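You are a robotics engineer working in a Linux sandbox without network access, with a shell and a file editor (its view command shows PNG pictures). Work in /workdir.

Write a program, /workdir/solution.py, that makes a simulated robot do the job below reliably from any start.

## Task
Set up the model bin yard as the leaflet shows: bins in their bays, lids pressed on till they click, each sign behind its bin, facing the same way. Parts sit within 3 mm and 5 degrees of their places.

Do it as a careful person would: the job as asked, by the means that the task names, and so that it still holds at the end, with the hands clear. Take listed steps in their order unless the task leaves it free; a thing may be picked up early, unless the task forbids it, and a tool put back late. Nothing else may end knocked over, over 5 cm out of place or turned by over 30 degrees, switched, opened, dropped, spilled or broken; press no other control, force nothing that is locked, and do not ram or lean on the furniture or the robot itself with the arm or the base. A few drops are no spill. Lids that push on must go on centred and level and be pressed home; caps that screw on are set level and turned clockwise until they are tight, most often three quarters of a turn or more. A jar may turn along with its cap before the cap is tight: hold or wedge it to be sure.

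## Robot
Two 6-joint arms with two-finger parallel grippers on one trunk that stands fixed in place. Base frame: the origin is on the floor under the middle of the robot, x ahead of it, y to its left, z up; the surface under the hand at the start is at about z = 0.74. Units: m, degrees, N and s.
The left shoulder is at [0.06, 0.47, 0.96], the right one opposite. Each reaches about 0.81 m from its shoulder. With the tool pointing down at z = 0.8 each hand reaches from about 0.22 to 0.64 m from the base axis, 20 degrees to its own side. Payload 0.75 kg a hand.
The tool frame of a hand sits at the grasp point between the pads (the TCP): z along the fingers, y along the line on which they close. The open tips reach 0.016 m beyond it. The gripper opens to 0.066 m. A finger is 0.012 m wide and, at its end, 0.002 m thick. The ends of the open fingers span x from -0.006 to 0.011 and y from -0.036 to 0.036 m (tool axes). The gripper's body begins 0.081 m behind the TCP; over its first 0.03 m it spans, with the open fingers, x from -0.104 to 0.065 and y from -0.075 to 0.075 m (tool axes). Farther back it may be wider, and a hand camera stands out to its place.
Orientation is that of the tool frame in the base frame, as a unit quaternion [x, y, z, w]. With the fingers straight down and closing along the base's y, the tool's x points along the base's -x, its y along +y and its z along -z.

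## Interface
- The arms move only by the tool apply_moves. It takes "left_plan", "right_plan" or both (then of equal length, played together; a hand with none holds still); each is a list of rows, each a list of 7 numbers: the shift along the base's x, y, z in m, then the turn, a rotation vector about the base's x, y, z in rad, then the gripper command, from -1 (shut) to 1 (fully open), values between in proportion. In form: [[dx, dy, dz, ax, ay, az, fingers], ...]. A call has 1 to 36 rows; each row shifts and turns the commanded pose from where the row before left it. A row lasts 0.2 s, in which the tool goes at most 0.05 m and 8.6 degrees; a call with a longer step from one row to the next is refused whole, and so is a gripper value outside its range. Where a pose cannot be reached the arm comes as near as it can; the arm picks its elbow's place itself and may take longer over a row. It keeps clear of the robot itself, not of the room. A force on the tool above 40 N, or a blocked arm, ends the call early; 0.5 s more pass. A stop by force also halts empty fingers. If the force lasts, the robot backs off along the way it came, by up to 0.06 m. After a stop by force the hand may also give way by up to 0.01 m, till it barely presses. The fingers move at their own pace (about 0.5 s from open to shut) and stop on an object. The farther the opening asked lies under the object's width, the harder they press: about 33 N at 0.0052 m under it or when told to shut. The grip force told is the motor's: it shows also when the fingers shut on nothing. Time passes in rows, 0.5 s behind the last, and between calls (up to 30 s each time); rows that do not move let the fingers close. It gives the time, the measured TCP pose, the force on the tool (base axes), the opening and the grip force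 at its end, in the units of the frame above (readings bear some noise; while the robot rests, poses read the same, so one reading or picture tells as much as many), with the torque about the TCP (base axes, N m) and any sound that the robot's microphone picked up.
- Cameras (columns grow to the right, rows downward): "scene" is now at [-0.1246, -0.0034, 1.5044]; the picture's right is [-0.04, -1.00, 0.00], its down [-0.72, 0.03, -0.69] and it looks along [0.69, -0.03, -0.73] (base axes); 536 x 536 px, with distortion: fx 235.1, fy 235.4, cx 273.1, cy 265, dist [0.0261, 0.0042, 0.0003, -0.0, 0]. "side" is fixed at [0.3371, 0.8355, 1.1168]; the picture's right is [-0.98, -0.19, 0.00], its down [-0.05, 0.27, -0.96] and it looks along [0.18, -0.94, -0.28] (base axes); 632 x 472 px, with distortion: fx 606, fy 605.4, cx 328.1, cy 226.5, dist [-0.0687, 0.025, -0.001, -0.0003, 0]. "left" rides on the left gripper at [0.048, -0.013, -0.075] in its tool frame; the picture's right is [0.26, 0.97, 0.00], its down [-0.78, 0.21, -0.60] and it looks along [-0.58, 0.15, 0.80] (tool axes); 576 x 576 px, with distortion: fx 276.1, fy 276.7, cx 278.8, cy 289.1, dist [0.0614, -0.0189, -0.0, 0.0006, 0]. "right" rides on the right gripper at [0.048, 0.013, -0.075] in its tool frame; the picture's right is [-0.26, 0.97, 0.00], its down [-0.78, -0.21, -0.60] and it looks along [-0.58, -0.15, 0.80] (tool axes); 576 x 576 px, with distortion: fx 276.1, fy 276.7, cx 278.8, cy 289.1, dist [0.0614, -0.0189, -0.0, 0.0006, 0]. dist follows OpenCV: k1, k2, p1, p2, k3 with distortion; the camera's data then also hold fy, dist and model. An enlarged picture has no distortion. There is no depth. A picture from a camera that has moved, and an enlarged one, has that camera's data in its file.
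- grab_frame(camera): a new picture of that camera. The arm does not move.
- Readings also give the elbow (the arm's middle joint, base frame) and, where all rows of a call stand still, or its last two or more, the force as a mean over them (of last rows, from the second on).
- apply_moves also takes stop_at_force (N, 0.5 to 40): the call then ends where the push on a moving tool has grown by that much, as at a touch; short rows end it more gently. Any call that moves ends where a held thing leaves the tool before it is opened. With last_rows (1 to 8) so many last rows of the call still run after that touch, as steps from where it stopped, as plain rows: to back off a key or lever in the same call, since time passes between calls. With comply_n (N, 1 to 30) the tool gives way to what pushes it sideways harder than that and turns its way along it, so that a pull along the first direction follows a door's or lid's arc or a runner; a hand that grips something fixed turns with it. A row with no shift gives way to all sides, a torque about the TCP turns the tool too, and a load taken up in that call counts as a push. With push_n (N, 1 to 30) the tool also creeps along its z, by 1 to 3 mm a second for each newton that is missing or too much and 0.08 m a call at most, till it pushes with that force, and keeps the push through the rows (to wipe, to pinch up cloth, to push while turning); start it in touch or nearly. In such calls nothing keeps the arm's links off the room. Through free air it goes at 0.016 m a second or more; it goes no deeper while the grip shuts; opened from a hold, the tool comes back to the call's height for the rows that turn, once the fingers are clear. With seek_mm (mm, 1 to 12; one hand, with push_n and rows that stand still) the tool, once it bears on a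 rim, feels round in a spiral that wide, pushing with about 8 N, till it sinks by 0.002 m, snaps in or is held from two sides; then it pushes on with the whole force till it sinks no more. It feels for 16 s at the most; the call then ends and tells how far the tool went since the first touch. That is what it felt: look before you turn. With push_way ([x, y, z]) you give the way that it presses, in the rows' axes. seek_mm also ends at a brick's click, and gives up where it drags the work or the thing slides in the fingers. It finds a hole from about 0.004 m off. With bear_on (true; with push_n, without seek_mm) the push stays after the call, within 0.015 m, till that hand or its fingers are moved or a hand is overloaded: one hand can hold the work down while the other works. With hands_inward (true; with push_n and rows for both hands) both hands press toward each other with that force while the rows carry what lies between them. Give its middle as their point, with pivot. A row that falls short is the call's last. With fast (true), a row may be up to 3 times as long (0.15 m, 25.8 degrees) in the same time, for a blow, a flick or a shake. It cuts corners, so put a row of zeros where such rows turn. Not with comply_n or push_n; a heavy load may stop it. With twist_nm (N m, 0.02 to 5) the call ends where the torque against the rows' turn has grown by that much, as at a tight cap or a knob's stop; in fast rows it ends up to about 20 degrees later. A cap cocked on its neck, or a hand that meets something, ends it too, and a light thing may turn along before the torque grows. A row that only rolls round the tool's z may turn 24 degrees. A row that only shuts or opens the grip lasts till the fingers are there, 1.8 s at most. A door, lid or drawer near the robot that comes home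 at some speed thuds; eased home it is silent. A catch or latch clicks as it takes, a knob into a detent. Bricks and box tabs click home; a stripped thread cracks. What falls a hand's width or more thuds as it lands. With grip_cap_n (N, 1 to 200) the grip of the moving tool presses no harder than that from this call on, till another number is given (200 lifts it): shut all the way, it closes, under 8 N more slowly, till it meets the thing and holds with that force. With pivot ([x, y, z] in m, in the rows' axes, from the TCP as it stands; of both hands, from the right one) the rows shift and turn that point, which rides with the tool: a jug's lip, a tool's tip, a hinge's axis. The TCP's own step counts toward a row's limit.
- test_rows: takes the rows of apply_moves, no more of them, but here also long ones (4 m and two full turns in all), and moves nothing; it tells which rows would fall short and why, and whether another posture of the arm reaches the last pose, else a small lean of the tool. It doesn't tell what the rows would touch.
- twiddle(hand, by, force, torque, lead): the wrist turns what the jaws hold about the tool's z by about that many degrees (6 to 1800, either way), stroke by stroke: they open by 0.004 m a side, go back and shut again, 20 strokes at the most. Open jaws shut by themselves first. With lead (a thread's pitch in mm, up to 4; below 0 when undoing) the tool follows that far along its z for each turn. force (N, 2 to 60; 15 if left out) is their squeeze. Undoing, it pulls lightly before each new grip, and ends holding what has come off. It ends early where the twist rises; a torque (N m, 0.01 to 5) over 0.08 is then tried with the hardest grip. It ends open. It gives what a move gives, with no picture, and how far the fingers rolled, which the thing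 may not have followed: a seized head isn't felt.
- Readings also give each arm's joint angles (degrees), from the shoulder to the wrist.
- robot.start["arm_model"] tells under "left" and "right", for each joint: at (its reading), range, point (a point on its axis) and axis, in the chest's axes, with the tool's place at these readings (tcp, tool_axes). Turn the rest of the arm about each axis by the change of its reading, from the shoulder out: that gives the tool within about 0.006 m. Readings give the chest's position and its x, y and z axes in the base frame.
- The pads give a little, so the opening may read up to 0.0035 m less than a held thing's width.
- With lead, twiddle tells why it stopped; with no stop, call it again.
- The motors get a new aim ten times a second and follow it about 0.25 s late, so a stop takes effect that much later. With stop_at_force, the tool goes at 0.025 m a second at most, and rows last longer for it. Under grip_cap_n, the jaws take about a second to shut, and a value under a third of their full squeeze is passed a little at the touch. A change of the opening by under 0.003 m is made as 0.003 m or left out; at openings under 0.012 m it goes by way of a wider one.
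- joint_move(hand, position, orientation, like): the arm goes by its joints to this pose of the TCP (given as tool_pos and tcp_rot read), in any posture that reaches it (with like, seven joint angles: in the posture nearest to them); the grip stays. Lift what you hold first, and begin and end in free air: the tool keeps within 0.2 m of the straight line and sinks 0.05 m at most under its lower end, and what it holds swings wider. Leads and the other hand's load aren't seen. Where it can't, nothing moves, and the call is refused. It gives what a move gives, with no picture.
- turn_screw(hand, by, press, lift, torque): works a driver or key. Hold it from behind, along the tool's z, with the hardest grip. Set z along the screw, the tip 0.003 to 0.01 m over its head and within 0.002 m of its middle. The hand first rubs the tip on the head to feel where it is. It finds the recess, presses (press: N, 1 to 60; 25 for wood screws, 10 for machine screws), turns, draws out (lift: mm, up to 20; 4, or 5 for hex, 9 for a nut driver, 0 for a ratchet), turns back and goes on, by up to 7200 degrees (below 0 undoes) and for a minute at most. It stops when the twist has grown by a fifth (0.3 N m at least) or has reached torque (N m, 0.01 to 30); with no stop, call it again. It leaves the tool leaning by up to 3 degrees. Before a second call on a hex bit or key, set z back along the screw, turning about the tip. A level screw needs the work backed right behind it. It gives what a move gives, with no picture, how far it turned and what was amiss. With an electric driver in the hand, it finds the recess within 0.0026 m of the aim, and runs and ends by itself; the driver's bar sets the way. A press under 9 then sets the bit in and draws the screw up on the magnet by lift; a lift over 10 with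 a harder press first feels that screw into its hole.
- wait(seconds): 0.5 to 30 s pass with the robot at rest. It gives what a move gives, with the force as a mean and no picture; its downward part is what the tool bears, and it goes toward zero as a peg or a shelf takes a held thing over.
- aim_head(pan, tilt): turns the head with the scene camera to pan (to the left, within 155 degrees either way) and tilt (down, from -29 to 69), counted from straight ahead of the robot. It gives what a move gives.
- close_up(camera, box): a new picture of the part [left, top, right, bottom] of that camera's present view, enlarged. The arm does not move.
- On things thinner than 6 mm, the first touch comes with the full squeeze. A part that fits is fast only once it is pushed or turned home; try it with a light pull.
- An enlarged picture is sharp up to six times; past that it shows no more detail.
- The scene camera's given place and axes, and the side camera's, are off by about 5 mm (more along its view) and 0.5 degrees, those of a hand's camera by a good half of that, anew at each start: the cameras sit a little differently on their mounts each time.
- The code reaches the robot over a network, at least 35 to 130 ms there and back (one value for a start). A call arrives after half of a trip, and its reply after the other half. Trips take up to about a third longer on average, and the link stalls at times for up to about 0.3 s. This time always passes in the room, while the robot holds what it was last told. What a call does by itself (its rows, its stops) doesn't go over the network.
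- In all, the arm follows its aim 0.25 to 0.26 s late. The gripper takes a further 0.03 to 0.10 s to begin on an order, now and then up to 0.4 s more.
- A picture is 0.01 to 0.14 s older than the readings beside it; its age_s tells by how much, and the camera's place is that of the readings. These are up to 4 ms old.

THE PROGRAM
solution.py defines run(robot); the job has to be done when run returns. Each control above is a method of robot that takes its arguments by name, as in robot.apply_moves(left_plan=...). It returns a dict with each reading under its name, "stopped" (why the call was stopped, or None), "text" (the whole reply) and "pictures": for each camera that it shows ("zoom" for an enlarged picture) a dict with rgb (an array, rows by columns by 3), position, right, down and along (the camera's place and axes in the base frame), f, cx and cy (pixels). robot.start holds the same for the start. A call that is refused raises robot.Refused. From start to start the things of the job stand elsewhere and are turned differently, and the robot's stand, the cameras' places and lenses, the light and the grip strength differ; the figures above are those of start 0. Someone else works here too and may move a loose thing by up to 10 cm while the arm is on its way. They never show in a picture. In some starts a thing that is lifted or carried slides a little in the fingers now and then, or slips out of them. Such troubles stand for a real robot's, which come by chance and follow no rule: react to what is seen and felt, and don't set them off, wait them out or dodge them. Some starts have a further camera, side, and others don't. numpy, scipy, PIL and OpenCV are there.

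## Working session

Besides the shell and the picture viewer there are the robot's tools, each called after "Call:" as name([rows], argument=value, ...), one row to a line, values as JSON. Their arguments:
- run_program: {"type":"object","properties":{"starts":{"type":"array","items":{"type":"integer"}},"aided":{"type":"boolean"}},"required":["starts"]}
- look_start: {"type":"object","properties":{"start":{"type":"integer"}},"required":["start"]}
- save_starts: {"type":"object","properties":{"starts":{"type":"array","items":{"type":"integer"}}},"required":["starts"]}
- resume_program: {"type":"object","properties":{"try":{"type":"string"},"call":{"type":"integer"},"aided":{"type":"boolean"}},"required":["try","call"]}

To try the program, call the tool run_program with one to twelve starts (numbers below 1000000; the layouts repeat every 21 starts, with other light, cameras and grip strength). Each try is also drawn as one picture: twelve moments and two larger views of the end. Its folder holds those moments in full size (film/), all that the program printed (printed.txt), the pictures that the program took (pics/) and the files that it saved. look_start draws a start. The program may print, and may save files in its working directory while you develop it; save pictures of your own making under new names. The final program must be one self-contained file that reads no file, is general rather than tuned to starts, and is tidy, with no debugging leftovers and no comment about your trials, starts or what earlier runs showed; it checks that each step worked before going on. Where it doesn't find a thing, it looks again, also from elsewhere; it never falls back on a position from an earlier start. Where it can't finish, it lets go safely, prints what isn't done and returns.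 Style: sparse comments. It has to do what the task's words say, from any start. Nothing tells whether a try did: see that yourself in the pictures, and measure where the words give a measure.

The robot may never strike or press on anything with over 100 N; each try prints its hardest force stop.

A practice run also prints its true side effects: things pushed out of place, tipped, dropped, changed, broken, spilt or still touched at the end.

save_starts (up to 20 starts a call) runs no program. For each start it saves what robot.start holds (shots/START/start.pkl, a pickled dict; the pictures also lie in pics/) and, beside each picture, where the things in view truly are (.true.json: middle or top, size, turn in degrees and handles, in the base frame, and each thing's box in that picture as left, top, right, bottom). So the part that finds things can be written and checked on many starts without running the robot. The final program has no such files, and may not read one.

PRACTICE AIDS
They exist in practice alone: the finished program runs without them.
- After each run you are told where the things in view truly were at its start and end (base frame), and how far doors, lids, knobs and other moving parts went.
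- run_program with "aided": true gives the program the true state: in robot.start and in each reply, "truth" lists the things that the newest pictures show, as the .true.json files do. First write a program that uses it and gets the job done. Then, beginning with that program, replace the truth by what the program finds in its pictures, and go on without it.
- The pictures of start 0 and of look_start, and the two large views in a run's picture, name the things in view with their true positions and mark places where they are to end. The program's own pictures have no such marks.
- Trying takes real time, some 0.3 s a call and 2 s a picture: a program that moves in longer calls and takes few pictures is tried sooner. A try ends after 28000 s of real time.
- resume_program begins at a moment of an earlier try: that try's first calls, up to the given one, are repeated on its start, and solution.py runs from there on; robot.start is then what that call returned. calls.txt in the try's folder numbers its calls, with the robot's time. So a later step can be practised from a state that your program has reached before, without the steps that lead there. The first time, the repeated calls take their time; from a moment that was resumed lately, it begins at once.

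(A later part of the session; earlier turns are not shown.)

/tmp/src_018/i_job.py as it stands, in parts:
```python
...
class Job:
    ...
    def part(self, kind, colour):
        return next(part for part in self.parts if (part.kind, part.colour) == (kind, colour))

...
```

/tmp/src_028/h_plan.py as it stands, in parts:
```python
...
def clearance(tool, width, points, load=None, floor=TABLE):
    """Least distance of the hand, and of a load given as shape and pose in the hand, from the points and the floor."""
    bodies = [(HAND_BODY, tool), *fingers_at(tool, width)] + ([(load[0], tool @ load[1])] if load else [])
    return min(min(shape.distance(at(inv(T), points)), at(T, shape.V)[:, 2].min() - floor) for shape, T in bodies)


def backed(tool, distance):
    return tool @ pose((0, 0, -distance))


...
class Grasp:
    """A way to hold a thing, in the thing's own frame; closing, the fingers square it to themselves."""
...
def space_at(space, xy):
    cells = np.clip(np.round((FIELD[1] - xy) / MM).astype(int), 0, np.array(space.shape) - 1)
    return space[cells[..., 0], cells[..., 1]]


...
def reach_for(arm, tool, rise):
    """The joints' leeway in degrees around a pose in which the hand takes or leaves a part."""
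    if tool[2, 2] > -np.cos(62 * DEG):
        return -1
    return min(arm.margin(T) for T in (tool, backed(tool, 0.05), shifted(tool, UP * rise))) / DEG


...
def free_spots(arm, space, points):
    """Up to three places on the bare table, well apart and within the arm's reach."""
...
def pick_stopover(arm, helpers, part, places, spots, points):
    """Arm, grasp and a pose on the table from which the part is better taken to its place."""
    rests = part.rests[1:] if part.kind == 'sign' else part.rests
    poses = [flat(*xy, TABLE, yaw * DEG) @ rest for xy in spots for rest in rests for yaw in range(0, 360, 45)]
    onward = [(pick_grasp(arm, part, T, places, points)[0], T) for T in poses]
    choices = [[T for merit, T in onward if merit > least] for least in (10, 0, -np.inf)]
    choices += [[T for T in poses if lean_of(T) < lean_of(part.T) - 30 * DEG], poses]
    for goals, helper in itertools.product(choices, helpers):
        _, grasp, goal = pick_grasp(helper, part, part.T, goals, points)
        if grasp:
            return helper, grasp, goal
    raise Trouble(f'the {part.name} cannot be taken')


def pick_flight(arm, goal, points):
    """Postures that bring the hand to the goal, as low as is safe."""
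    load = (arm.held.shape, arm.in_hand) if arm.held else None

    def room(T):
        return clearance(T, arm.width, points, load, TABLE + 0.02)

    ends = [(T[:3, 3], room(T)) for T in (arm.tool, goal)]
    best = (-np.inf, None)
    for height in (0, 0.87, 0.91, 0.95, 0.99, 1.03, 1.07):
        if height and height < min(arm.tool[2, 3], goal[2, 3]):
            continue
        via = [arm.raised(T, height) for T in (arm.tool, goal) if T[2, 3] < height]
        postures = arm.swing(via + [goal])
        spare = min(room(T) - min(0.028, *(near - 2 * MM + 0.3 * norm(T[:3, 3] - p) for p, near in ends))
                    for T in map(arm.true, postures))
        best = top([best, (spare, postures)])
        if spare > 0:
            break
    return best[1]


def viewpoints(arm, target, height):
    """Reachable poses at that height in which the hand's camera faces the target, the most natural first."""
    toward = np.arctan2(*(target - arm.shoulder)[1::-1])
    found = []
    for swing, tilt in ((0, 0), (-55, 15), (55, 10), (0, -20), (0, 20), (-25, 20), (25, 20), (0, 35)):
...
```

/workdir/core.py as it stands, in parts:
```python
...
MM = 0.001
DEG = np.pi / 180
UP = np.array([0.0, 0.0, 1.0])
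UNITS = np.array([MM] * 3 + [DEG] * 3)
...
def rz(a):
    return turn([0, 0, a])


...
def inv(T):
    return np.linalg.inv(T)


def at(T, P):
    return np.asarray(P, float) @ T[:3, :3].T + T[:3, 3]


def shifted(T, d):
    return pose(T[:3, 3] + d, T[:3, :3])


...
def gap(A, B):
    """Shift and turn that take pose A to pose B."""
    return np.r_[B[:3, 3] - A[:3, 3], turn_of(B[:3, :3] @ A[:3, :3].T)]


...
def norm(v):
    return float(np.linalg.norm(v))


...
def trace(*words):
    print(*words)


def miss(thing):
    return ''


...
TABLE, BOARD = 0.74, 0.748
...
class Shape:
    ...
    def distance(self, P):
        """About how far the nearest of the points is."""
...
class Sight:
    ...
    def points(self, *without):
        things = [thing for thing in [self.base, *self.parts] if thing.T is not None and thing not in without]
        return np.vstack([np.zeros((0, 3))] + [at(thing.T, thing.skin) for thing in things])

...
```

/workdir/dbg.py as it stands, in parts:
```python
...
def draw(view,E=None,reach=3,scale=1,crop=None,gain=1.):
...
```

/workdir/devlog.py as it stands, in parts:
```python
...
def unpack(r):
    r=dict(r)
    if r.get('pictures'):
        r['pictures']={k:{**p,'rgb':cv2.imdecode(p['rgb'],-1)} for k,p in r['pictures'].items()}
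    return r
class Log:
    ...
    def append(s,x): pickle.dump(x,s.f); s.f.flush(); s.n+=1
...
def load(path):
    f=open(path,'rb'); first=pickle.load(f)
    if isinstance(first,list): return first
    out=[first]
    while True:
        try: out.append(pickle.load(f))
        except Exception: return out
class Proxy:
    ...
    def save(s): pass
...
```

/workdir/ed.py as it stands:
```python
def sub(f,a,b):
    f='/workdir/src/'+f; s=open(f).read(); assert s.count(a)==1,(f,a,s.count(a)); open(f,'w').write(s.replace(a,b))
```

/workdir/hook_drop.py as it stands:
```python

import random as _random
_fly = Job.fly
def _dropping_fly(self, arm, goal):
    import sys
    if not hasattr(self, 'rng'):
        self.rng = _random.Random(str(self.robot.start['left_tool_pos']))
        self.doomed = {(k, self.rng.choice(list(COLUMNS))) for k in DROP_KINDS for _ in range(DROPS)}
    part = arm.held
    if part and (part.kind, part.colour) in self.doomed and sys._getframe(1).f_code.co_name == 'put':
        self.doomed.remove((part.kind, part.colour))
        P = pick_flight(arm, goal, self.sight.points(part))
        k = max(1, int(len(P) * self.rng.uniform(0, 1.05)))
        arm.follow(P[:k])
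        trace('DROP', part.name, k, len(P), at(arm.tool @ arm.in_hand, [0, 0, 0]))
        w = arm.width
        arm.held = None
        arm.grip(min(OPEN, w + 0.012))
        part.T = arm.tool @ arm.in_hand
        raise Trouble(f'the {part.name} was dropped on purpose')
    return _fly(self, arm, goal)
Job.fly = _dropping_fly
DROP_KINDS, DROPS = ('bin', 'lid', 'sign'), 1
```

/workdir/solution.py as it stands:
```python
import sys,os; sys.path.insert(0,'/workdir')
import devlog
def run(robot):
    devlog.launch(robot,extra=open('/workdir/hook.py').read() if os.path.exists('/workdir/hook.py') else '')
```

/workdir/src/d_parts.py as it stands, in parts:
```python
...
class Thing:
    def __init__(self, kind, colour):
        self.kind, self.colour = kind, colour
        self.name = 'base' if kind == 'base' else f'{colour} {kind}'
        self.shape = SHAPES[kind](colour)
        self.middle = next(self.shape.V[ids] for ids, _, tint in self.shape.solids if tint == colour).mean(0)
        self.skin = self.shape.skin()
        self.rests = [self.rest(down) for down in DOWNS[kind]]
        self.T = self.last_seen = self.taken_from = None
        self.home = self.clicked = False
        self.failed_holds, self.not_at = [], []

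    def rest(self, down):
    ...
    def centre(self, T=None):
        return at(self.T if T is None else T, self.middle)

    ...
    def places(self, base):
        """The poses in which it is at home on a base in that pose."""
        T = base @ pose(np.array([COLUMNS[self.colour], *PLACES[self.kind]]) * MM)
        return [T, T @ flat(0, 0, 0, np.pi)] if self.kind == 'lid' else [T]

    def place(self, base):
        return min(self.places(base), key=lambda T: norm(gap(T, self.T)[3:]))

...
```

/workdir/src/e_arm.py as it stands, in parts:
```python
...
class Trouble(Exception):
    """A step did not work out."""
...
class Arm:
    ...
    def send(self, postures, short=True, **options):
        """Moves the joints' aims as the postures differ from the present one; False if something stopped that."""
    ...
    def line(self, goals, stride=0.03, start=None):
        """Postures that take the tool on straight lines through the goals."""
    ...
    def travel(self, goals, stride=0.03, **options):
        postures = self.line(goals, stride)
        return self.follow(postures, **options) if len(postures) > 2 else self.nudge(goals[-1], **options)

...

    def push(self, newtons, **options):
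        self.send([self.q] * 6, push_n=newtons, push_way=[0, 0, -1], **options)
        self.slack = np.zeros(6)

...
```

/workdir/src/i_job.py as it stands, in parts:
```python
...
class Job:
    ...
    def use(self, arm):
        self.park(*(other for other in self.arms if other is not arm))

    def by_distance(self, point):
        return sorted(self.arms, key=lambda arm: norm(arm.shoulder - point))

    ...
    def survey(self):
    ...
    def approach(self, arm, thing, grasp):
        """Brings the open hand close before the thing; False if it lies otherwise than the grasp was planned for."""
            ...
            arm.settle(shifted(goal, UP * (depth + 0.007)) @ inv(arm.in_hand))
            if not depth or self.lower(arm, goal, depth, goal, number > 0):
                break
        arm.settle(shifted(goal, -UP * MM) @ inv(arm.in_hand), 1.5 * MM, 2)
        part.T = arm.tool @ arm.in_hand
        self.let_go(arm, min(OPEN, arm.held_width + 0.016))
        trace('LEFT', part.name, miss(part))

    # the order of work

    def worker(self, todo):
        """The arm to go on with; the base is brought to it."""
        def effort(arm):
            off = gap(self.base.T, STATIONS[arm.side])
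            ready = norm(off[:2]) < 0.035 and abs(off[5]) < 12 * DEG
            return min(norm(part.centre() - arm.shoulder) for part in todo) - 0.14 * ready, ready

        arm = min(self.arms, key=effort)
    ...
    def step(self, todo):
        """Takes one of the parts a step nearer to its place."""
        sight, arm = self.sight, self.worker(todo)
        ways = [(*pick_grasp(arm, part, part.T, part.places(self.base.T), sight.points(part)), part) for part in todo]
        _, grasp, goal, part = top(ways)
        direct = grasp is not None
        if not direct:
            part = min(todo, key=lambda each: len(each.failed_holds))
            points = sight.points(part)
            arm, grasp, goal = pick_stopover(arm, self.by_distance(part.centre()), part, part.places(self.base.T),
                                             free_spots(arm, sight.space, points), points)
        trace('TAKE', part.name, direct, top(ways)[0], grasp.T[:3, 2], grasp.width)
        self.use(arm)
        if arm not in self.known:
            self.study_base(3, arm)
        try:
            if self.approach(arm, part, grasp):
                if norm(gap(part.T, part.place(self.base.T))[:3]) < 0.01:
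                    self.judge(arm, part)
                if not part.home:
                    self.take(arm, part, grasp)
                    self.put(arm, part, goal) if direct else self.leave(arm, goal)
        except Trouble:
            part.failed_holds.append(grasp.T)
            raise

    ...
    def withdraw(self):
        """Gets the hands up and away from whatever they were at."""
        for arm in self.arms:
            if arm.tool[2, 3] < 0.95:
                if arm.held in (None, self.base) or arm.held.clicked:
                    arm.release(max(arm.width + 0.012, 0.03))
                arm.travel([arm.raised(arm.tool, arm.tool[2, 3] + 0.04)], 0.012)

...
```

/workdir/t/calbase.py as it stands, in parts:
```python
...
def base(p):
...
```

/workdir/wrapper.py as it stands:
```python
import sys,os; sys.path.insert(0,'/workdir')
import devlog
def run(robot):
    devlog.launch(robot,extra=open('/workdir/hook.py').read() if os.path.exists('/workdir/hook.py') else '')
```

```bash
cd /workdir && cp -r src /tmp/src_030 && ./py - <<'EOF'
from ed import sub
sub('h_plan.py', '''    """Arm, grasp and a pose on the table from which the part is better taken to its place."""
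''','''    """Arm, grasp and a pose on the table from which the part is better taken to its place, or None."""
''')
sub('h_plan.py', '''            return helper, grasp, goal
    raise Trouble(f'the {part.name} cannot be taken')
''','''            return helper, grasp, goal
    return None


def pick_draw(arms, part, space, points):
    """Arm, touch and shift with which the fingertips drag a part to where it is easier to get at."""
    skin, middle = at(part.T, part.skin), part.centre()
    crest = np.r_[middle[:2], skin[np.linalg.norm(skin[:, :2] - middle[:2], axis=1) < 0.012, 2].max()]
    shares = np.linspace(0, 1, 6)
    options = []
    for angle in np.arange(0, 360, 15) * DEG:
        shift = 0.08 * rz(angle)[:, 0]
        rooms = [part.shape.distance(at(inv(shifted(part.T, share * shift)), points)) for share in shares]
        if min(rooms) < min(rooms[0], 5 * MM) - 2 * MM:
            continue
        bare = np.mean([np.minimum(space_at(space, skin[:, :2] + share * shift[:2]), 0.01).mean() for share in shares])
        for arm in arms:
            near = -abs(norm((middle + shift - arm.shoulder)[:2]) - 0.43)
            options.append((near + rooms[-1] + 4 * bare, arm, shift))
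    for _, arm, shift in sorted(options, key=lambda option: -option[0]):
        outward = np.arctan2(*(middle - arm.shoulder)[1::-1]) / DEG
        for tilt, swing in itertools.product(range(0, 61, 10), (0, -45, 45)):
            touch = Grasp(crest / MM, outward + swing, tilt, 0, 0, 16, 16, 0)
            way = [shifted(touch.T, share * shift) for share in shares]
            if min(reach_for(arm, T, 0.03) for T in way) > 1.5:
                if min(clearance(T, touch.opening, points, floor=BOARD - 4 * MM) for T in [*way, backed(touch.T, 0.05)]) > 3 * MM:
                    touch.T = inv(part.T) @ touch.T
                    return arm, touch, shift
    raise Trouble(f'the {part.name} cannot be got at')
''')
sub('i_job.py', '''            arm, grasp, goal = pick_stopover(arm, self.by_distance(part.centre()), part, part.places(self.base.T),
                                             free_spots(arm, sight.space, points), points)
''','''            way = pick_stopover(arm, self.by_distance(part.centre()), part, part.places(self.base.T),
                                free_spots(arm, sight.space, points), points)
            if not way:
                return self.draw(part)
            arm, grasp, goal = way
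''')
sub('i_job.py', '''    # the order of work
''','''    def draw(self, part):
        """Drags a part that no grasp gets at over the table."""
        if part.draws == 6:
            raise Trouble(f'the {part.name} cannot be taken')
        part.draws += 1
        arm, touch, shift = pick_draw(self.arms, part, self.sight.space, self.sight.points(part))
        trace('DRAW', part.name, arm.side, shift, (part.T @ touch.T)[:3, 2], miss(part))
        self.use(arm)
        if self.approach(arm, part, touch):
            arm.travel([shifted(part.T @ touch.T, UP * 5 * MM)], 0.012)
            arm.push(4)
            trace('touched', (gap(part.T @ touch.T, arm.tool) / UNITS).round(1), arm.force)
            arm.push(4, shift)
            part.T = shifted(part.T, shift)
            trace('drawn', (gap(part.T @ touch.T, arm.tool) / UNITS).round(1), arm.force)
            self.withdraw()
            self.survey()

    # the order of work
''')
sub('e_arm.py','''    def push(self, newtons, **options):
        self.send([self.q] * 6, push_n=newtons, push_way=[0, 0, -1], **options)
''','''    def push(self, newtons, shift=None, **options):
        """Presses down, on the spot or along the shift."""
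        postures = [self.q] * 6 if shift is None else self.line([shifted(self.tool, shift)], 4 * MM)
        self.send(postures, push_n=newtons, push_way=[0, 0, -1], **options)
''')
sub('d_parts.py','''        self.failed_holds, self.not_at = [], []
''','''        self.failed_holds, self.not_at, self.draws = [], [], 0
''')
EOF
cat > hook_resume.py <<'EOF'

_run = run
def run(robot):
    pics = dict(robot.start.get('pictures') or {})
    for side in ('left', 'right'):
        pics[side] = robot.grab_frame(camera=side)['pictures'][side]
    r = robot.wait(seconds=0.5)
    robot.start = {**r, 'pictures': pics}
    _run(robot)
EOF
cp hook_resume.py hook.py; cp wrapper.py solution.py; ./py build.py; sed -n 196,203p runs/030_start281/calls.txt; cat runs/030_start281/printed.txt | head -5
```

```text
196 314.6 s apply_moves
197 314.6 s grab_frame
198 314.8 s close_up
199 314.9 s close_up
200 315.0 s close_up
201 319.1 s apply_moves
202 319.1 s grab_frame
203 350.1 s apply_moves
the red bin slipped out
the red bin cannot be taken
the red bin cannot be taken
the red bin cannot be taken
the red bin cannot be taken
```

Call:
resume_program(try="030_start281", call=196, aided=true)

```text
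start 281: the program ran to its end; ended at 928 s after 378 calls; force stops 0; side effects: none; picture: runs/031_start281/film.png
truly, at the start (base frame, m): bin yard base middle [0.529, -0.143, 0.76], turned 20.0 degrees; blue model bin middle [0.648, 0.252, 0.786], turned 118.0 degrees; apple core sign middle [0.69, -0.352, 0.815], turned -90.0 degrees; yellow model bin middle [0.562, 0.257, 0.786], turned 156.0 degrees; cracked cup sign middle [0.63, -0.452, 0.815], turned -90.0 degrees; red model bin middle [0.656, 0.135, 0.786], turned 16.0 degrees; light bulb sign middle [0.63, -0.352, 0.815], turned -90.0 degrees; green model bin middle [0.538, 0.128, 0.786], turned -108.0 degrees; bottle sign middle [0.69, -0.452, 0.815], turned -90.0 degrees; blue bin lid middle [0.486, -0.452, 0.76], turned -90.0 degrees; yellow bin lid middle [0.573, -0.452, 0.76], turned -90.0 degrees; red bin lid middle [0.486, -0.352, 0.76], turned -90.0 degrees; green bin lid middle [0.565, -0.361, 0.76], turned -2.0 degrees; model bin board middle [0.596, 0.176, 0.744], turned -98.0 degrees; lid and sign board middle [0.585, -0.402, 0.755], turned -90.0 degrees
truly, at the end (base frame, m): bin yard base middle [0.332, -0.133, 0.76], turned -89.0 degrees; blue model bin middle [0.316, -0.009, 0.787], turned -89.0 degrees; apple core sign middle [0.387, -0.009, 0.825], turned -88.0 degrees; yellow model bin middle [0.316, -0.092, 0.787], turned -89.0 degrees; cracked cup sign middle [0.389, -0.091, 0.825], turned -89.0 degrees; red model bin middle [0.319, -0.174, 0.787], turned -89.0 degrees; light bulb sign middle [0.391, -0.173, 0.825], turned -89.0 degrees; green model bin middle [0.321, -0.256, 0.787], turned -89.0 degrees; bottle sign middle [0.393, -0.254,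 0.825], turned -89.0 degrees; blue bin lid middle [0.312, -0.009, 0.833], turned -90.0 degrees; yellow bin lid middle [0.312, -0.092, 0.833], turned -88.0 degrees; red bin lid middle [0.315, -0.174, 0.833], turned -89.0 degrees; green bin lid middle [0.317, -0.256, 0.833], turned -88.0 degrees; green two-by-four brick middle [0.451, 0.65, 0.752], turned 91.0 degrees; blue two-by-two brick middle [0.511, 0.633, 0.752], turned -92.0 degrees; lid and sign board middle [0.585, -0.402, 0.755], turned -90.0 degrees
The bin yard is set up.
```

```bash
cd /workdir && grep -n "TAKE\|grip\|TROUBLE\|PLACED\|LEFT\|DRAW\|touched\|drawn\|survey red bin\|check red bin" runs/031_start281/trace.txt | cut -c1-200 | head -24; grep -n -A22 "DRAW" runs/031_start281/trace.txt | cut -c1-220 | head -50
```

```text
11:[13 330s] survey red bin 0.37 
21:[13 330s] survey red bin 0.51 err[ 1.6 -8.2  4.4] yaw -142.6 tilt 85.4/95
22:[13 330s] TAKE green bin True 23.998361487401823 [ 0.     0.174 -0.985] 0.047
38:[18 345s] TAKE yellow bin True 23.858082887478325 [ 0.     0.174 -0.985] 0.047
57:[23 352s] TAKE blue bin True 23.993002376188148 [ 0.    -0.174 -0.985] 0.047
74:[28 362s] DRAW red bin left [-0.069  0.04   0.   ] [ 0.387 -0.316 -0.866] err[ 1.6 -8.2  4.4] yaw -142.6 tilt 85.4/95
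84:[31 394s] DRAW red bin left [-0.069  0.04   0.   ] [ 0.39  -0.313 -0.866] err[10.4 -5.7 -1.3] yaw 125.5 tilt 94.2/95
95:[37 426s] touched [ 3.8 -2.6  4.8 -0.6 -1.  -0.2] [-8.7  6.9  5.6]
96:[38 431s] drawn [  1.4   3.2 -26.9   0.5   0.6  -0.1] [ 8.7 -7.7 -5.1]
103:[47 441s] check red bin 0.23
116:[47 441s] survey red bin 0.42 
117:[47 441s] survey red bin 0.69 err[11.2 -4.9 -3.4] yaw -1.1 tilt 91.5/93
118:[47 441s] TAKE red bin False -inf [-0.147  0.707  0.692] 0.049
139:[55 486s] grip red bin 0.0474 [-1.9  0.7 -0.9  0.   0.6 -0.5]
144:[65 501s] LEFT red bin err[11.3 -6.8  0.7] yaw 4.0 tilt 85.2/85
145:[65 501s] TAKE red bin True 13.993226299805869 [ 0.     0.574 -0.819] 0.047
156:[72 516s] grip red bin 0.0464 [ 0.9 -0.1  1.1  0.2 -0.1  0.3]
182:[86 535s] PLACED red bin True [0. 0. 0. 0. 0. 0.]
195:[102 561s] grip base 0.0278 [-0.3  0.9  1.4  0.2  0.2 -0. ]
211:[132 600s] grip base 0.0278 [ 0.6  0.3 -0.5  0.1  0.   0.2]
223:[149 629s] TAKE red lid True 21.187384785341656 [-0.  0. -1.] 0.011
235:[158 645s] grip red lid 0.0109 [-2.5 -0.7 -3.3 -0.3  0.6 -0.3]
263:[175 665s] PLACED red lid True [0. 0. 0. 0. 0. 0.]
264:[175 665s] TAKE blue lid True 21.134324273406207 [ 0.  0. -1.] 0.011
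74:[28 362s] DRAW red bin left [-0.069  0.04   0.   ] [ 0.387 -0.316 -0.866] err[ 1.6 -8.2  4.4] yaw -142.6 tilt 85.4/95
75-[31 394s]    red bin 0.36 41 0.86 [11.4  2.3 -8.7 -0.1 -0.3  2.8]
76-[31 394s]    red bin 0.41 46 0.88 [ 11.9   0.6 -10.1   0.1  -0.1  -0.5]
77-[31 394s]    red bin 0.37 46 0.8 [ 11.8   0.6 -10.8   0.   -0.1  -0.6]
78-[31 394s]    red bin 0.33 46 0.8 [ 8.5  3.8 -0.7  0.3 -0.5  1.4]
79-[31 394s]    red bin 0.7 55 0.89 [ 10.1  -2.7 -12.8   8.   -7.5   8.1]
80-[31 394s]    red bin 0.89 63 0.9 [ 11.6  -2.5 -13.    9.9  -5.    5.2]
81-[31 394s]    red bin 0.77 64 0.85 [ 11.1  -2.  -11.7  15.   -1.2   4.9]
82-[31 394s]    red bin 0.85 82 0.89 [ 11.2  -1.5 -11.9  10.   -3.9   4.2]
83-[31 394s]     -> err[10.4 -5.7 -1.3] yaw 125.5 tilt 94.2/95
84:[31 394s] DRAW red bin left [-0.069  0.04   0.   ] [ 0.39  -0.313 -0.866] err[10.4 -5.7 -1.3] yaw 125.5 tilt 94.2/95
85-[33 420s]    red bin 0.84 102 0.89 [ 0.3 -0.3  0.7 -0.6  0.6 -0.5]
86-[33 420s]    red bin 0.81 85 0.89 [ 0.2 -0.6  0.  -0.3  0.2  0. ]
87-[33 420s]    red bin 0.84 85 0.86 [ 0.6 -1.2 -0.1  0.3 -0.4  0.8]
88-[33 420s]    red bin 0.74 88 0.81 [ 0.4 -0.9 -0.3  0.3 -0.5  0.8]
89-[33 420s]     -> err[10.7 -6.  -0.8] yaw 125.3 tilt 93.4/95
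90-[35 423s]    red bin 0.85 104 0.88 [-0.7  0.  -0.2 -0.2  0.5 -0.5]
91-[35 423s]    red bin 0.77 84 0.88 [-0.7  0.1 -0.6 -0.1  0.4 -0.5]
92-[35 423s]    red bin 0.81 82 0.88 [-0.6 -0.3 -0.5 -0.2  0.3 -0.4]
93-[35 423s]    red bin 0.73 84 0.82 [-0.7 -0.  -0.8 -0.2  0.4 -0.5]
94-[35 423s]     -> err[10.1 -6.1 -1.1] yaw 124.6 tilt 92.9/95
95-[37 426s] touched [ 3.8 -2.6  4.8 -0.6 -1.  -0.2] [-8.7  6.9  5.6]
96-[38 431s] drawn [  1.4   3.2 -26.9   0.5   0.6  -0.1] [ 8.7 -7.7 -5.1]
97-[45 438s] find base 0.91
98-[47 441s]   base left 0.98 467 [-0.3 -1.5 -0.3  0.   0.   0.1]
99-[47 441s]     -> err[ 8.8 -3.8  0. ] yaw -0.8 tilt 0.0/0 [-0.1 -0.1 -0.6 -1.  -2.1 -0.9]
100-[47 441s] mend 0.9316939890710383 682 [ 0.072  1.999  0.022  0.002 -0.011 -0.046]
101-[47 441s] check blue bin 0.9
102-[47 441s] check yellow bin 0.89
103-[47 441s] check red bin 0.23
104-[47 441s] refit 0.03 err[-31.1  17.9  -2.1] yaw -139.4 tilt 92.9/93
105-[47 441s] check green bin 0.88
106-[47 441s] check blue lid 0.9
```

```bash
cd /workdir && ls runs/031_start281/pics | grep png | head -24 | tr '\n' ' '; ls runs/031_start281/film; ./py - <<'EOF'
import devlog,numpy as np,cv2
from PIL import Image
c=devlog.load('runs/031_start281/calls.pkl')
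ims=[]
for i in range(28,56):
    n,k,r=c[i]
    if n in('grab_frame','close_up'):
        r=devlog.unpack(r)
        for kk,p in r['pictures'].items():
            ims.append((i,kk,p['rgb']))
    if i in (36,37,38,39): print(i,n,{a:b for a,b in k.items() if 'plan' not in a},len(k.get('left_plan',[])),r['text'][:700])
print([(i,k) for i,k,_ in ims])
sel=[x for x in ims if x[0] in (31,35,45,50,52)][:4]
W=Image.new('RGB',(1300,1300))
for j,(i,k,im) in enumerate(sel): W.paste(Image.fromarray(im).resize((650,650)),((j%2)*650,(j//2)*650))
W.save('/tmp/m.png')
EOF
```

```text
231_left.png 232_right.png 235_scene.png 236_zoom.png 237_zoom.png 238_zoom.png 240_left.png 242_left.png 244_left.png 247_left.png 249_left.png 250_left.png 252_left.png 254_left.png 255_left.png 257_left.png 260_left.png 261_left.png 265_left.png 268_left.png 270_left.png 277_scene.png 278_zoom.png 279_zoom.png 00_0s.png
01_46s.png
02_81s.png
03_108s.png
04_157s.png
05_222s.png
06_316s.png
07_438s.png
08_616s.png
09_726s.png
10_850s.png
11_928s.png
36 apply_moves {} 3 t: 424.2
left_tool_pos: [0.5818, 0.0565, 0.8102]
left_tcp_rot: [0.34, 0.91, -0.081, 0.222]
left_ft_force: [-13.3, 10.2, 1.2]
left_ft_torque: [-0.07, -0.23, -0.04]
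left_gripper_width: 0.0157
left_grip_force: 0.1
left_joint angles: [38.1, 57.7, 0.0, 48.2, 1.5, 46.8, -3.7]
left_elbow: [0.285, 0.2939, 1.0699]
right_tool_pos: [0.3333, -0.5019, 1.0659]
right_tcp_rot: [0.011, 0.999, -0.035, 0.015]
right_ft_force: [-0.2, -0.5, -0.1]
right_ft_torque: [0.0, 0.02, -0.01]
right_gripper_width: 0.0458
right_grip_force: 0.0
right_joint angles: [-3.8, -17.2, 0.0, 107.1, -4.0, 88.2, -2.5]
right_elbow: [0.028, -0.4682, 1.2639]
left joints allow a turn about the tool's z of: [170.0, -180.0]
chest position: [-0
37 apply_moves {'push_n': 4, 'push_way': [0, 0, -1]} 6 t: 426.0
left_tool_pos: [0.5851, 0.055, 0.8084]
left_tcp_rot: [0.341, 0.908, -0.083, 0.227]
left_ft_force: [-8.7, 6.9, 5.6]
left_mean force: [-9.58, 7.05, 4.59]
left_ft_torque: [0.1, -0.07, -0.04]
left_gripper_width: 0.0157
left_grip_force: 0.0
left_joint angles: [37.9, 58.5, 0.0, 47.2, 1.7, 46.4, -4.1]
left_elbow: [0.2859, 0.294, 1.0663]
right_tool_pos: [0.3333, -0.5019, 1.0659]
right_tcp_rot: [0.011, 0.999, -0.035, 0.015]
right_ft_force: [0.3, 1.1, -0.5]
right_mean force: [0.02, 0.08, -0.02]
right_ft_torque: [0.01, -0.01, -0.02]
right_gripper_width: 0.0458
right_grip_force: 0.1
right_joint angles: [-3.8, -17.2, 0.0, 107.1, -4.0, 88.2, -2.5]
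right_elbow: [0.028, -0.4682, 1.2639]
left joints
38 apply_moves {'push_n': 4, 'push_way': [0, 0, -1]} 21 t: 430.8
left_tool_pos: [0.5121, 0.1008, 0.777]
left_tcp_rot: [0.343, 0.912, -0.08, 0.211]
left_ft_force: [8.7, -7.7, -5.1]
left_ft_torque: [0.19, 0.17, -0.03]
left_gripper_width: 0.0157
left_grip_force: 0.1
left_joint angles: [38.9, 44.5, 0.0, 81.3, 2.3, 28.2, -4.2]
left_elbow: [0.2569, 0.3109, 1.132]
right_tool_pos: [0.3333, -0.5019, 1.0659]
right_tcp_rot: [0.011, 0.999, -0.035, 0.015]
right_ft_force: [0.1, 0.3, 0.8]
right_ft_torque: [0.01, 0.0, 0.03]
right_gripper_width: 0.0458
right_grip_force: 0.0
right_joint angles: [-3.8, -17.2, 0.0, 107.1, -4.0, 88.2, -2.5]
right_elbow: [0.028, -0.4682, 1.2639]
left joints allow a turn about the tool's z of: [170.0, -180.0]
chest position: [-0.0, 0.0
39 apply_moves {} 1 t: 432.6
left_tool_pos: [0.5123, 0.1008, 0.7772]
left_tcp_rot: [0.344, 0.911, -0.079, 0.212]
left_ft_force: [1.3, -0.5, -0.9]
left_mean force: [0.16, 0.08, -0.11]
left_ft_torque: [0.01, 0.1, 0.05]
left_gripper_width: 0.0298
left_grip_force: 0.0
left_joint angles: [38.9, 44.5, 0.0, 81.3, 2.1, 28.2, -4.2]
left_elbow: [0.2569, 0.3109, 1.132]
right_tool_pos: [0.3333, -0.5019, 1.0659]
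right_tcp_rot: [0.011, 0.999, -0.035, 0.015]
right_ft_force: [0.6, -0.1, -0.4]
right_mean force: [0.07, -0.21, 0.08]
right_ft_torque: [0.0, 0.04, -0.02]
right_gripper_width: 0.0458
right_grip_force: 0.0
right_joint angles: [-3.8, -17.2, 0.0, 107.1, -4.0, 88.2, -2.5]
right_elbow: [0.028, -0.4682, 1.2639]
left joints 
[(28, 'left'), (31, 'left'), (33, 'left'), (35, 'left'), (42, 'scene'), (43, 'zoom'), (44, 'zoom'), (45, 'zoom'), (47, 'left'), (50, 'left'), (52, 'left')]
```

View /tmp/m.png

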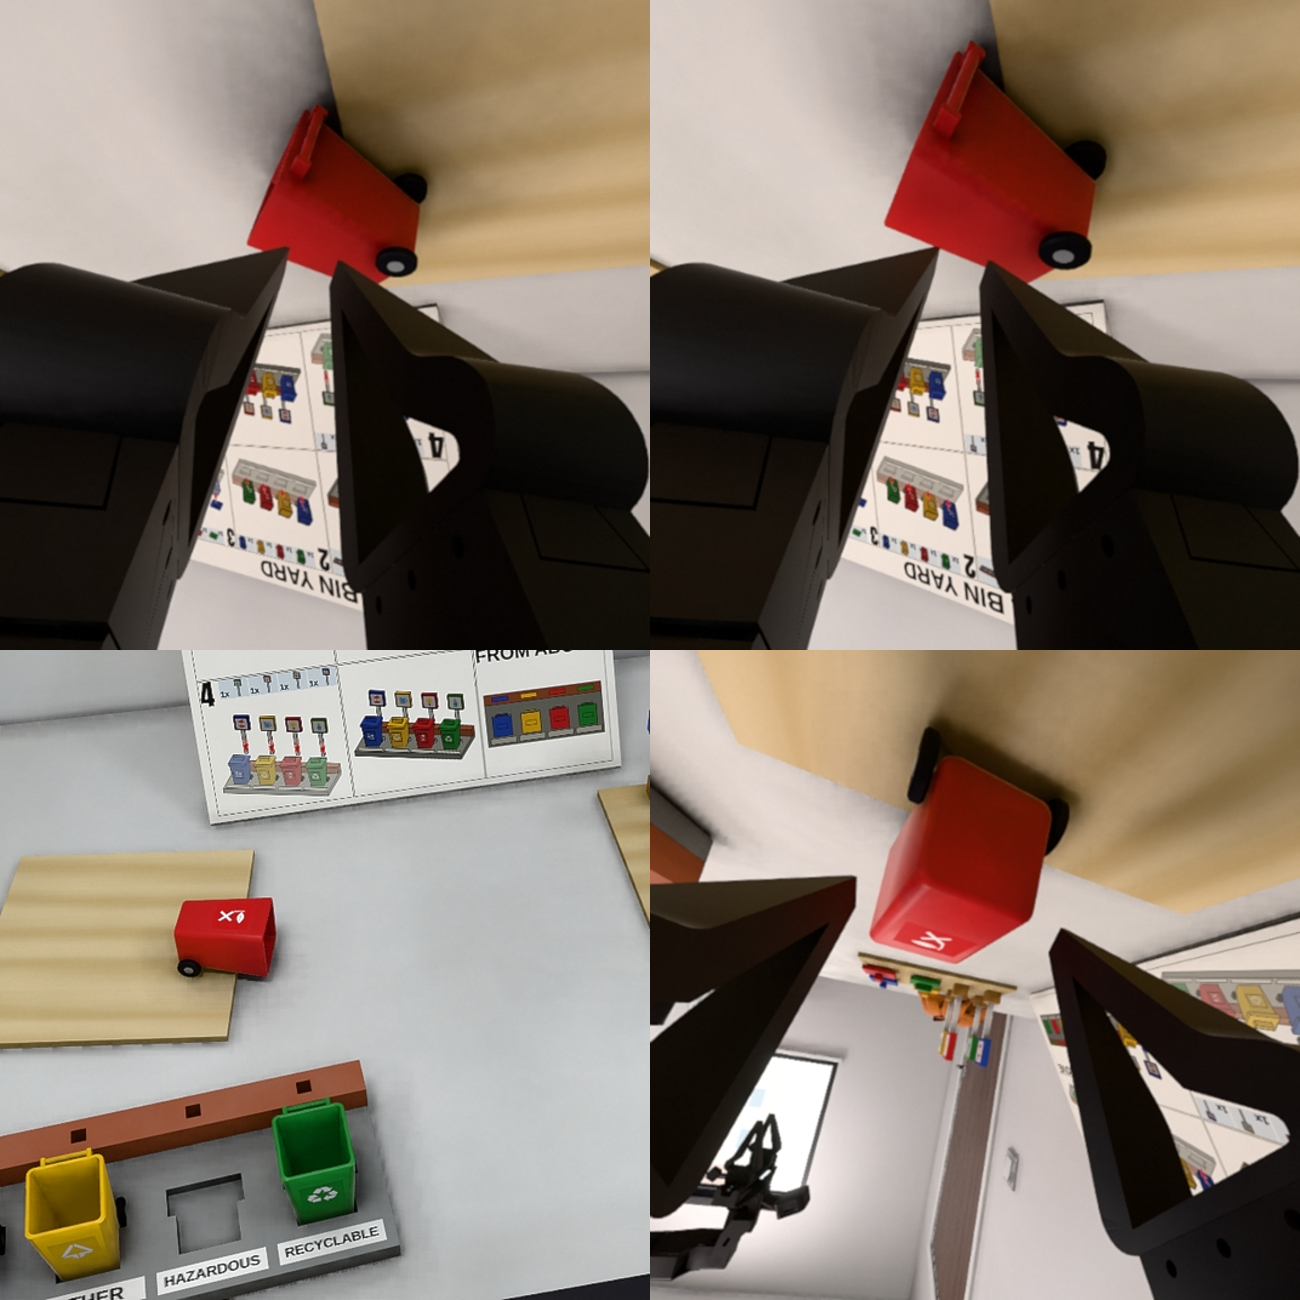

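```bash
cd /workdir && sed 's/self.rng.uniform(0, 1.05)/self.rng.uniform(0, 1.0) ** 2/' hook_drop.py > hook.py && cp wrapper.py solution.py
```

```text
(no output)
```

Call:
run_program(starts=[8,16,18,2,5,11], aided=true)

```text
start 8: the program ran to its end; ended at 1024 s after 376 calls; force stops 0; side effects: none; picture: runs/032_start8/film.png
truly, at the start (base frame, m): bin yard base middle [0.529, -0.143, 0.76], turned 20.0 degrees; blue model bin middle [0.648, 0.252, 0.786], turned 118.0 degrees; apple core sign middle [0.69, -0.352, 0.815], turned -90.0 degrees; yellow model bin middle [0.562, 0.257, 0.786], turned 156.0 degrees; cracked cup sign middle [0.63, -0.452, 0.815], turned -90.0 degrees; red model bin middle [0.656, 0.135, 0.786], turned 16.0 degrees; light bulb sign middle [0.63, -0.352, 0.815], turned -90.0 degrees; green model bin middle [0.538, 0.128, 0.786], turned -108.0 degrees; bottle sign middle [0.69, -0.452, 0.815], turned -90.0 degrees; blue bin lid middle [0.486, -0.452, 0.76], turned -90.0 degrees; yellow bin lid middle [0.573, -0.452, 0.76], turned -90.0 degrees; red bin lid middle [0.486, -0.352, 0.76], turned -90.0 degrees; green bin lid middle [0.565, -0.361, 0.76], turned -2.0 degrees; green two-by-four brick middle [0.451, 0.65, 0.752], turned 91.0 degrees; blue two-by-two brick middle [0.511, 0.633, 0.752], turned -92.0 degrees; black two-by-four building plate middle [0.583, 0.619, 0.745], turned -89.0 degrees
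truly, at the end (base frame, m): bin yard base middle [0.288, 0.143, 0.76], turned -93.0 degrees; blue model bin middle [0.265, 0.267, 0.794], turned -93.0 degrees; apple core sign middle [0.69, -0.352, 0.815], turned -90.0 degrees; yellow model bin middle [0.277, 0.183, 0.787], turned -93.0 degrees; cracked cup sign middle [0.63, -0.452, 0.815], turned -90.0 degrees; red model bin middle [0.304, 0.249, 0.815], turned -95.0 degrees; light bulb sign middle [0.63, -0.352, 0.815], turned -90.0 degrees; green model bin middle [0.268, 0.021, 0.787], turned -93.0 degrees; bottle sign middle [0.69, -0.452, 0.815], turned -90.0 degrees; blue bin lid middle [0.486, -0.452, 0.76], turned -90.0 degrees; yellow bin lid middle [0.573, -0.452, 0.76], turned -90.0 degrees; red bin lid middle [0.486, -0.352, 0.76], turned -90.0 degrees; green bin lid middle [0.565, -0.361, 0.76], turned -2.0 degrees; green two-by-four brick middle [0.451, 0.65, 0.752], turned 91.0 degrees; blue two-by-two brick middle [0.511, 0.633, 0.752], turned -92.0 degrees; lid and sign board middle [0.585, -0.402, 0.755], turned -90.0 degrees
the base slipped out
the blue bin was dropped on purpose
the red bin is not where it was
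the red bin is not where it was
the red bin cannot be got at
the red bin cannot be got at
the red bin cannot be got at
the red bin cannot be got at
the red bin cannot be taken
the red bin cannot be taken
the red bin cannot be taken
the red bin cannot be taken
the red bin cannot be taken
the red bin cannot be taken
the red bin cannot be taken
Not done: red bin, blue lid, yellow lid, red lid, green lid, blue sign, yellow sign, red sign, green sign

start 16: the program ran to its end; ended at 881 s after 570 calls; force stops 0; side effects: none; picture: runs/032_start16/film.png
truly, at the start (base frame, m): bin yard base middle [0.528, 0.046, 0.76], turned -168.0 degrees; blue model bin middle [0.635, 0.415, 0.786], turned 111.0 degrees; apple core sign middle [0.69, -0.202, 0.815], turned -90.0 degrees; yellow model bin middle [0.534, 0.443, 0.786], turned 167.0 degrees; cracked cup sign middle [0.63, -0.302, 0.815], turned -90.0 degrees; red model bin middle [0.595, 0.307, 0.786], turned -18.0 degrees; light bulb sign middle [0.63, -0.202, 0.815], turned -90.0 degrees; green model bin middle [0.476, 0.34, 0.786], turned -67.0 degrees; bottle sign middle [0.69, -0.302, 0.815], turned -90.0 degrees; blue bin lid middle [0.486, -0.302, 0.76], turned -90.0 degrees; yellow bin lid middle [0.572, -0.321, 0.76], turned 68.0 degrees; red bin lid middle [0.472, -0.193, 0.76], turned 50.0 degrees; green bin lid middle [0.573, -0.202, 0.76], turned -90.0 degrees; lid and sign board middle [0.585, -0.252, 0.755], turned -90.0 degrees
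truly, at the end (base frame, m): bin yard base middle [0.33, -0.138, 0.76], turned -91.0 degrees; blue model bin middle [0.318, -0.014, 0.787], turned -91.0 degrees; apple core sign middle [0.771, -0.202, 0.75], turned -90.0 degrees; yellow model bin middle [0.317, -0.097, 0.787], turned -91.0 degrees; cracked cup sign middle [0.389, -0.097, 0.825], turned -91.0 degrees; red model bin middle [0.316, -0.179, 0.787], turned -91.0 degrees; light bulb sign middle [0.388, -0.179, 0.825], turned -91.0 degrees; green model bin middle [0.314, -0.26, 0.787], turned -90.0 degrees; bottle sign middle [0.387, -0.262, 0.825], turned -91.0 degrees; blue bin lid middle [0.314, -0.014, 0.833], turned -92.0 degrees; yellow bin lid middle [0.313, -0.096, 0.833], turned 88.0 degrees; red bin lid middle [0.312, -0.179, 0.833], turned 89.0 degrees; green bin lid middle [0.31, -0.26, 0.833], turned -90.0 degrees; model bin board middle [0.564, 0.375, 0.744], turned -113.0 degrees; green two-by-four brick middle [0.451, 0.8, 0.752], turned 91.0 degrees; orange t-shirt middle [0.675, -0.516, 0.768], its own corners (two of the hem, then the upper outer ends) [[0.738, -0.534, 0.742], [0.709, -0.447, 0.742], [0.679, -0.42, 0.741], [0.719, -0.598, 0.741]], the middle of its top edge [0.575, -0.495, 0.742], 20% lying open
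the yellow bin was dropped on purpose
the red lid was dropped on purpose
the blue sign was dropped on purpose
the blue sign cannot be got at
the blue sign cannot be got at
the blue sign cannot be got at
the blue sign cannot be got at
the blue sign cannot be got at
the blue sign cannot be got at
the blue sign cannot be taken
the blue sign cannot be taken
the blue sign cannot be taken
the blue sign cannot be taken
the blue sign cannot be taken
Not done: blue sign

start 18: the program ran to its end; ended at 648 s after 418 calls; force stops 0; side effects: none; picture: runs/032_start18/film.png
truly, at the start (base frame, m): bin yard base middle [0.559, 0.053, 0.76], turned -81.0 degrees; blue model bin middle [0.624, 0.449, 0.786], turned -71.0 degrees; apple core sign middle [0.69, -0.202, 0.815], turned -90.0 degrees; yellow model bin middle [0.529, 0.425, 0.786], turned 40.0 degrees; cracked cup sign middle [0.63, -0.302, 0.815], turned -90.0 degrees; red model bin middle [0.627, 0.349, 0.786], turned -160.0 degrees; light bulb sign middle [0.63, -0.202, 0.815], turned -90.0 degrees; green model bin middle [0.538, 0.318, 0.786], turned -89.0 degrees; bottle sign middle [0.69, -0.302, 0.815], turned -90.0 degrees; blue bin lid middle [0.486, -0.302, 0.76], turned -90.0 degrees; yellow bin lid middle [0.573, -0.302, 0.76], turned -90.0 degrees; red bin lid middle [0.49, -0.219, 0.76], turned 171.0 degrees; green bin lid middle [0.573, -0.202, 0.76], turned -90.0 degrees; model bin board middle [0.577, 0.383, 0.744], turned -79.0 degrees
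truly, at the end (base frame, m): bin yard base middle [0.324, 0.158, 0.76], turned -89.0 degrees; blue model bin middle [0.308, 0.281, 0.787], turned -89.0 degrees; apple core sign middle [0.69, -0.202, 0.815], turned -90.0 degrees; yellow model bin middle [0.304, 0.2, 0.785], turned -76.0 degrees; cracked cup sign middle [0.63, -0.302, 0.815], turned -90.0 degrees; red model bin middle [0.312, 0.116, 0.787], turned -89.0 degrees; light bulb sign middle [0.63, -0.202, 0.815], turned -90.0 degrees; green model bin middle [0.313, 0.034, 0.787], turned -88.0 degrees; bottle sign middle [0.69, -0.302, 0.815], turned -90.0 degrees; blue bin lid middle [0.486, -0.302, 0.76], turned -90.0 degrees; yellow bin lid middle [0.573, -0.302, 0.76], turned -90.0 degrees; red bin lid middle [0.49, -0.219, 0.76], turned 171.0 degrees; green bin lid middle [0.573, -0.202, 0.76], turned -90.0 degrees; model bin board middle [0.577, 0.383, 0.744], turned -79.0 degrees; green two-by-four brick middle [0.451, 0.8, 0.752], turned 91.0 degrees
the yellow bin was dropped on purpose
the yellow bin is not where it was
the hand does not settle before the yellow bin
the yellow bin is not where it was
the hand does not settle before the yellow bin
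the hand does not settle before the yellow bin
the yellow bin is not where it was
the hand does not settle before the yellow bin
the hand does not settle before the yellow bin
the hand does not settle before the yellow bin
the fingers missed the yellow bin
the yellow bin is not where it was
the hand does not settle before the yellow bin
the hand does not settle before the yellow bin
Not done: yellow bin, blue lid, yellow lid, red lid, green lid, blue sign, yellow sign, red sign, green sign

start 2: the program ran to its end; ended at 1469 s after 923 calls; force stops 0; side effects: none; picture: runs/032_start2/film.png
truly, at the start (base frame, m): bin yard base middle [0.499, 0.061, 0.76], turned -32.0 degrees; blue model bin middle [0.613, 0.43, 0.786], turned -69.0 degrees; apple core sign middle [0.688, -0.193, 0.815], turned -90.0 degrees; yellow model bin middle [0.51, 0.419, 0.786], turned 124.0 degrees; cracked cup sign middle [0.628, -0.293, 0.815], turned -90.0 degrees; red model bin middle [0.633, 0.325, 0.786], turned 18.0 degrees; light bulb sign middle [0.628, -0.193, 0.815], turned -90.0 degrees; green model bin middle [0.531, 0.296, 0.786], turned -87.0 degrees; bottle sign middle [0.688, -0.293, 0.815], turned -90.0 degrees; blue bin lid middle [0.484, -0.292, 0.76], turned -90.0 degrees; yellow bin lid middle [0.571, -0.292, 0.76], turned -90.0 degrees; red bin lid middle [0.485, -0.192, 0.76], turned -90.0 degrees; green bin lid middle [0.572, -0.192, 0.76], turned -90.0 degrees; lid and sign board middle [0.583, -0.242, 0.755], turned -90.0 degrees; model bin board middle [0.568, 0.362, 0.744], turned -77.0 degrees
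truly, at the end (base frame, m): bin yard base middle [0.337, -0.141, 0.76], turned -92.0 degrees; blue model bin middle [0.327, -0.018, 0.787], turned -92.0 degrees; apple core sign middle [0.399, -0.02, 0.825], turned -90.0 degrees; yellow model bin middle [0.325, -0.099, 0.787], turned -92.0 degrees; cracked cup sign middle [0.653, -0.293, 0.825], turned -90.0 degrees; red model bin middle [0.322, -0.182, 0.787], turned -92.0 degrees; light bulb sign middle [0.394, -0.184, 0.825], turned -92.0 degrees; green model bin middle [0.319, -0.263, 0.787], turned -93.0 degrees; bottle sign middle [0.689, -0.294, 0.815], turned -90.0 degrees; blue bin lid middle [0.323, -0.018, 0.833], turned -92.0 degrees; yellow bin lid middle [0.321, -0.098, 0.833], turned -90.0 degrees; red bin lid middle [0.318, -0.181, 0.833], turned -92.0 degrees; green bin lid middle [0.315, -0.263, 0.833], turned -93.0 degrees; model bin board middle [0.568, 0.362, 0.744], turned -77.0 degrees; green two-by-four brick middle [0.451, 0.8, 0.752], turned 91.0 degrees
the red bin was dropped on purpose
the red lid was dropped on purpose
the fingers missed the green lid
the yellow sign was dropped on purpose
the yellow sign is not to be seen
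the yellow sign is not to be seen
the yellow sign is not to be seen
the yellow sign is not to be seen
the yellow sign is not to be seen
the yellow sign is not to be seen
the yellow sign is not to be seen
the yellow sign is not to be seen
the yellow sign is not to be seen
the yellow sign is not to be seen
Not done: yellow sign, green sign

start 5: the program ran to its end; ended at 11473 s after 8041 calls; force stops 1, the hardest at 42 N; side effects: none; picture: runs/032_start5/film.png
truly, at the start (base frame, m): bin yard base middle [0.499, -0.047, 0.76], turned -49.0 degrees; blue model bin middle [0.642, 0.351, 0.786], turned -123.0 degrees; apple core sign middle [0.69, -0.302, 0.815], turned -90.0 degrees; yellow model bin middle [0.556, 0.325, 0.786], turned 173.0 degrees; cracked cup sign middle [0.63, -0.402, 0.815], turned -90.0 degrees; red model bin middle [0.636, 0.234, 0.786], turned 6.0 degrees; light bulb sign middle [0.63, -0.302, 0.815], turned -90.0 degrees; green model bin middle [0.532, 0.209, 0.786], turned 157.0 degrees; bottle sign middle [0.69, -0.402, 0.815], turned -90.0 degrees; blue bin lid middle [0.487, -0.402, 0.76], turned -90.0 degrees; yellow bin lid middle [0.582, -0.387, 0.76], turned -7.0 degrees; red bin lid middle [0.487, -0.302, 0.76], turned -90.0 degrees; green bin lid middle [0.574, -0.302, 0.76], turned -90.0 degrees; model bin board middle [0.581, 0.284, 0.744], turned -89.0 degrees; lid and sign board middle [0.585, -0.352, 0.755], turned -90.0 degrees
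truly, at the end (base frame, m): bin yard base middle [0.332, -0.141, 0.76], turned -91.0 degrees; blue model bin middle [0.319, -0.017, 0.787], turned -91.0 degrees; apple core sign middle [0.392, -0.019, 0.825], turned -91.0 degrees; yellow model bin middle [0.318, -0.099, 0.787], turned -91.0 degrees; cracked cup sign middle [0.391, -0.101, 0.825], turned -91.0 degrees; red model bin middle [0.317, -0.181, 0.787], turned -91.0 degrees; light bulb sign middle [0.402, -0.501, 0.746], turned -90.0 degrees; green model bin middle [0.316, -0.263, 0.787], turned -91.0 degrees; bottle sign middle [0.389, -0.264, 0.825], turned -91.0 degrees; blue bin lid middle [0.315, -0.017, 0.833], turned -91.0 degrees; yellow bin lid middle [0.314, -0.099, 0.833], turned -91.0 degrees; red bin lid middle [0.313, -0.181, 0.833], turned -90.0 degrees; green bin lid middle [0.312, -0.263, 0.833], turned -90.0 degrees; green two-by-four brick middle [0.451, 0.7, 0.752], turned 91.0 degrees; blue two-by-two brick middle [0.511, 0.683, 0.752], turned -92.0 degrees; lid and sign board middle [0.584, -0.352, 0.755], turned -90.0 degrees
the red bin was dropped on purpose
the yellow lid was dropped on purpose
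the red sign was dropped on purpose
Not done: red sign

start 11: the program ran to its end; ended at 1507 s after 953 calls; force stops 0; side effects: none; picture: runs/032_start11/film.png
truly, at the start (base frame, m): bin yard base middle [0.518, -0.029, 0.76], turned -21.0 degrees; blue model bin middle [0.628, 0.34, 0.786], turned -72.0 degrees; apple core sign middle [0.69, -0.302, 0.815], turned -90.0 degrees; yellow model bin middle [0.517, 0.317, 0.786], turned -160.0 degrees; cracked cup sign middle [0.63, -0.402, 0.815], turned -90.0 degrees; red model bin middle [0.642, 0.234, 0.786], turned 15.0 degrees; light bulb sign middle [0.63, -0.302, 0.815], turned -90.0 degrees; green model bin middle [0.539, 0.212, 0.786], turned -90.0 degrees; bottle sign middle [0.69, -0.402, 0.815], turned -90.0 degrees; blue bin lid middle [0.486, -0.402, 0.76], turned -90.0 degrees; yellow bin lid middle [0.573, -0.402, 0.76], turned -90.0 degrees; red bin lid middle [0.486, -0.302, 0.76], turned -90.0 degrees; green bin lid middle [0.571, -0.282, 0.76], turned 80.0 degrees; lid and sign board middle [0.585, -0.352, 0.755], turned -90.0 degrees; model bin board middle [0.58, 0.275, 0.744], turned -80.0 degrees; orange t-shirt middle [0.675, -0.616, 0.768], its own corners (two of the hem, then the upper outer ends) [[0.738, -0.634, 0.742], [0.709, -0.547, 0.742], [0.679, -0.52, 0.741], [0.719, -0.698, 0.741]], the middle of its top edge [0.575, -0.595, 0.742], 20% lying open
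truly, at the end (base frame, m): bin yard base middle [0.344, -0.141, 0.76], turned -91.0 degrees; blue model bin middle [0.333, -0.017, 0.787], turned -91.0 degrees; apple core sign middle [0.405, -0.019, 0.825], turned -91.0 degrees; yellow model bin middle [0.33, -0.1, 0.787], turned -91.0 degrees; cracked cup sign middle [0.402, -0.101, 0.825], turned -91.0 degrees; red model bin middle [0.328, -0.181, 0.787], turned -91.0 degrees; light bulb sign middle [0.401, -0.183, 0.825], turned -91.0 degrees; green model bin middle [0.327, -0.263, 0.787], turned -91.0 degrees; bottle sign middle [0.77, -0.29, 0.799], turned 93.0 degrees; blue bin lid middle [0.329, -0.016, 0.833], turned -91.0 degrees; yellow bin lid middle [0.326, -0.099, 0.833], turned -91.0 degrees; red bin lid middle [0.324, -0.181, 0.833], turned -91.0 degrees; green bin lid middle [0.323, -0.263, 0.833], turned 90.0 degrees; green two-by-four brick middle [0.451, 0.7, 0.752], turned 91.0 degrees; blue two-by-two brick middle [0.511, 0.683, 0.752], turned -92.0 degrees; black two-by-four building plate middle [0.583, 0.669, 0.745], turned -89.0 degrees
the blue bin was dropped on purpose
the red lid was dropped on purpose
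the yellow sign was dropped on purpose
the green sign is not to be seen
the green sign is not to be seen
the green sign is not to be seen
the green sign is not to be seen
the green sign is not to be seen
the green sign is not to be seen
the green sign is not to be seen
the green sign is not to be seen
the green sign is not to be seen
the green sign is not to be seen
the green sign is not to be seen
Not done: green sign
```

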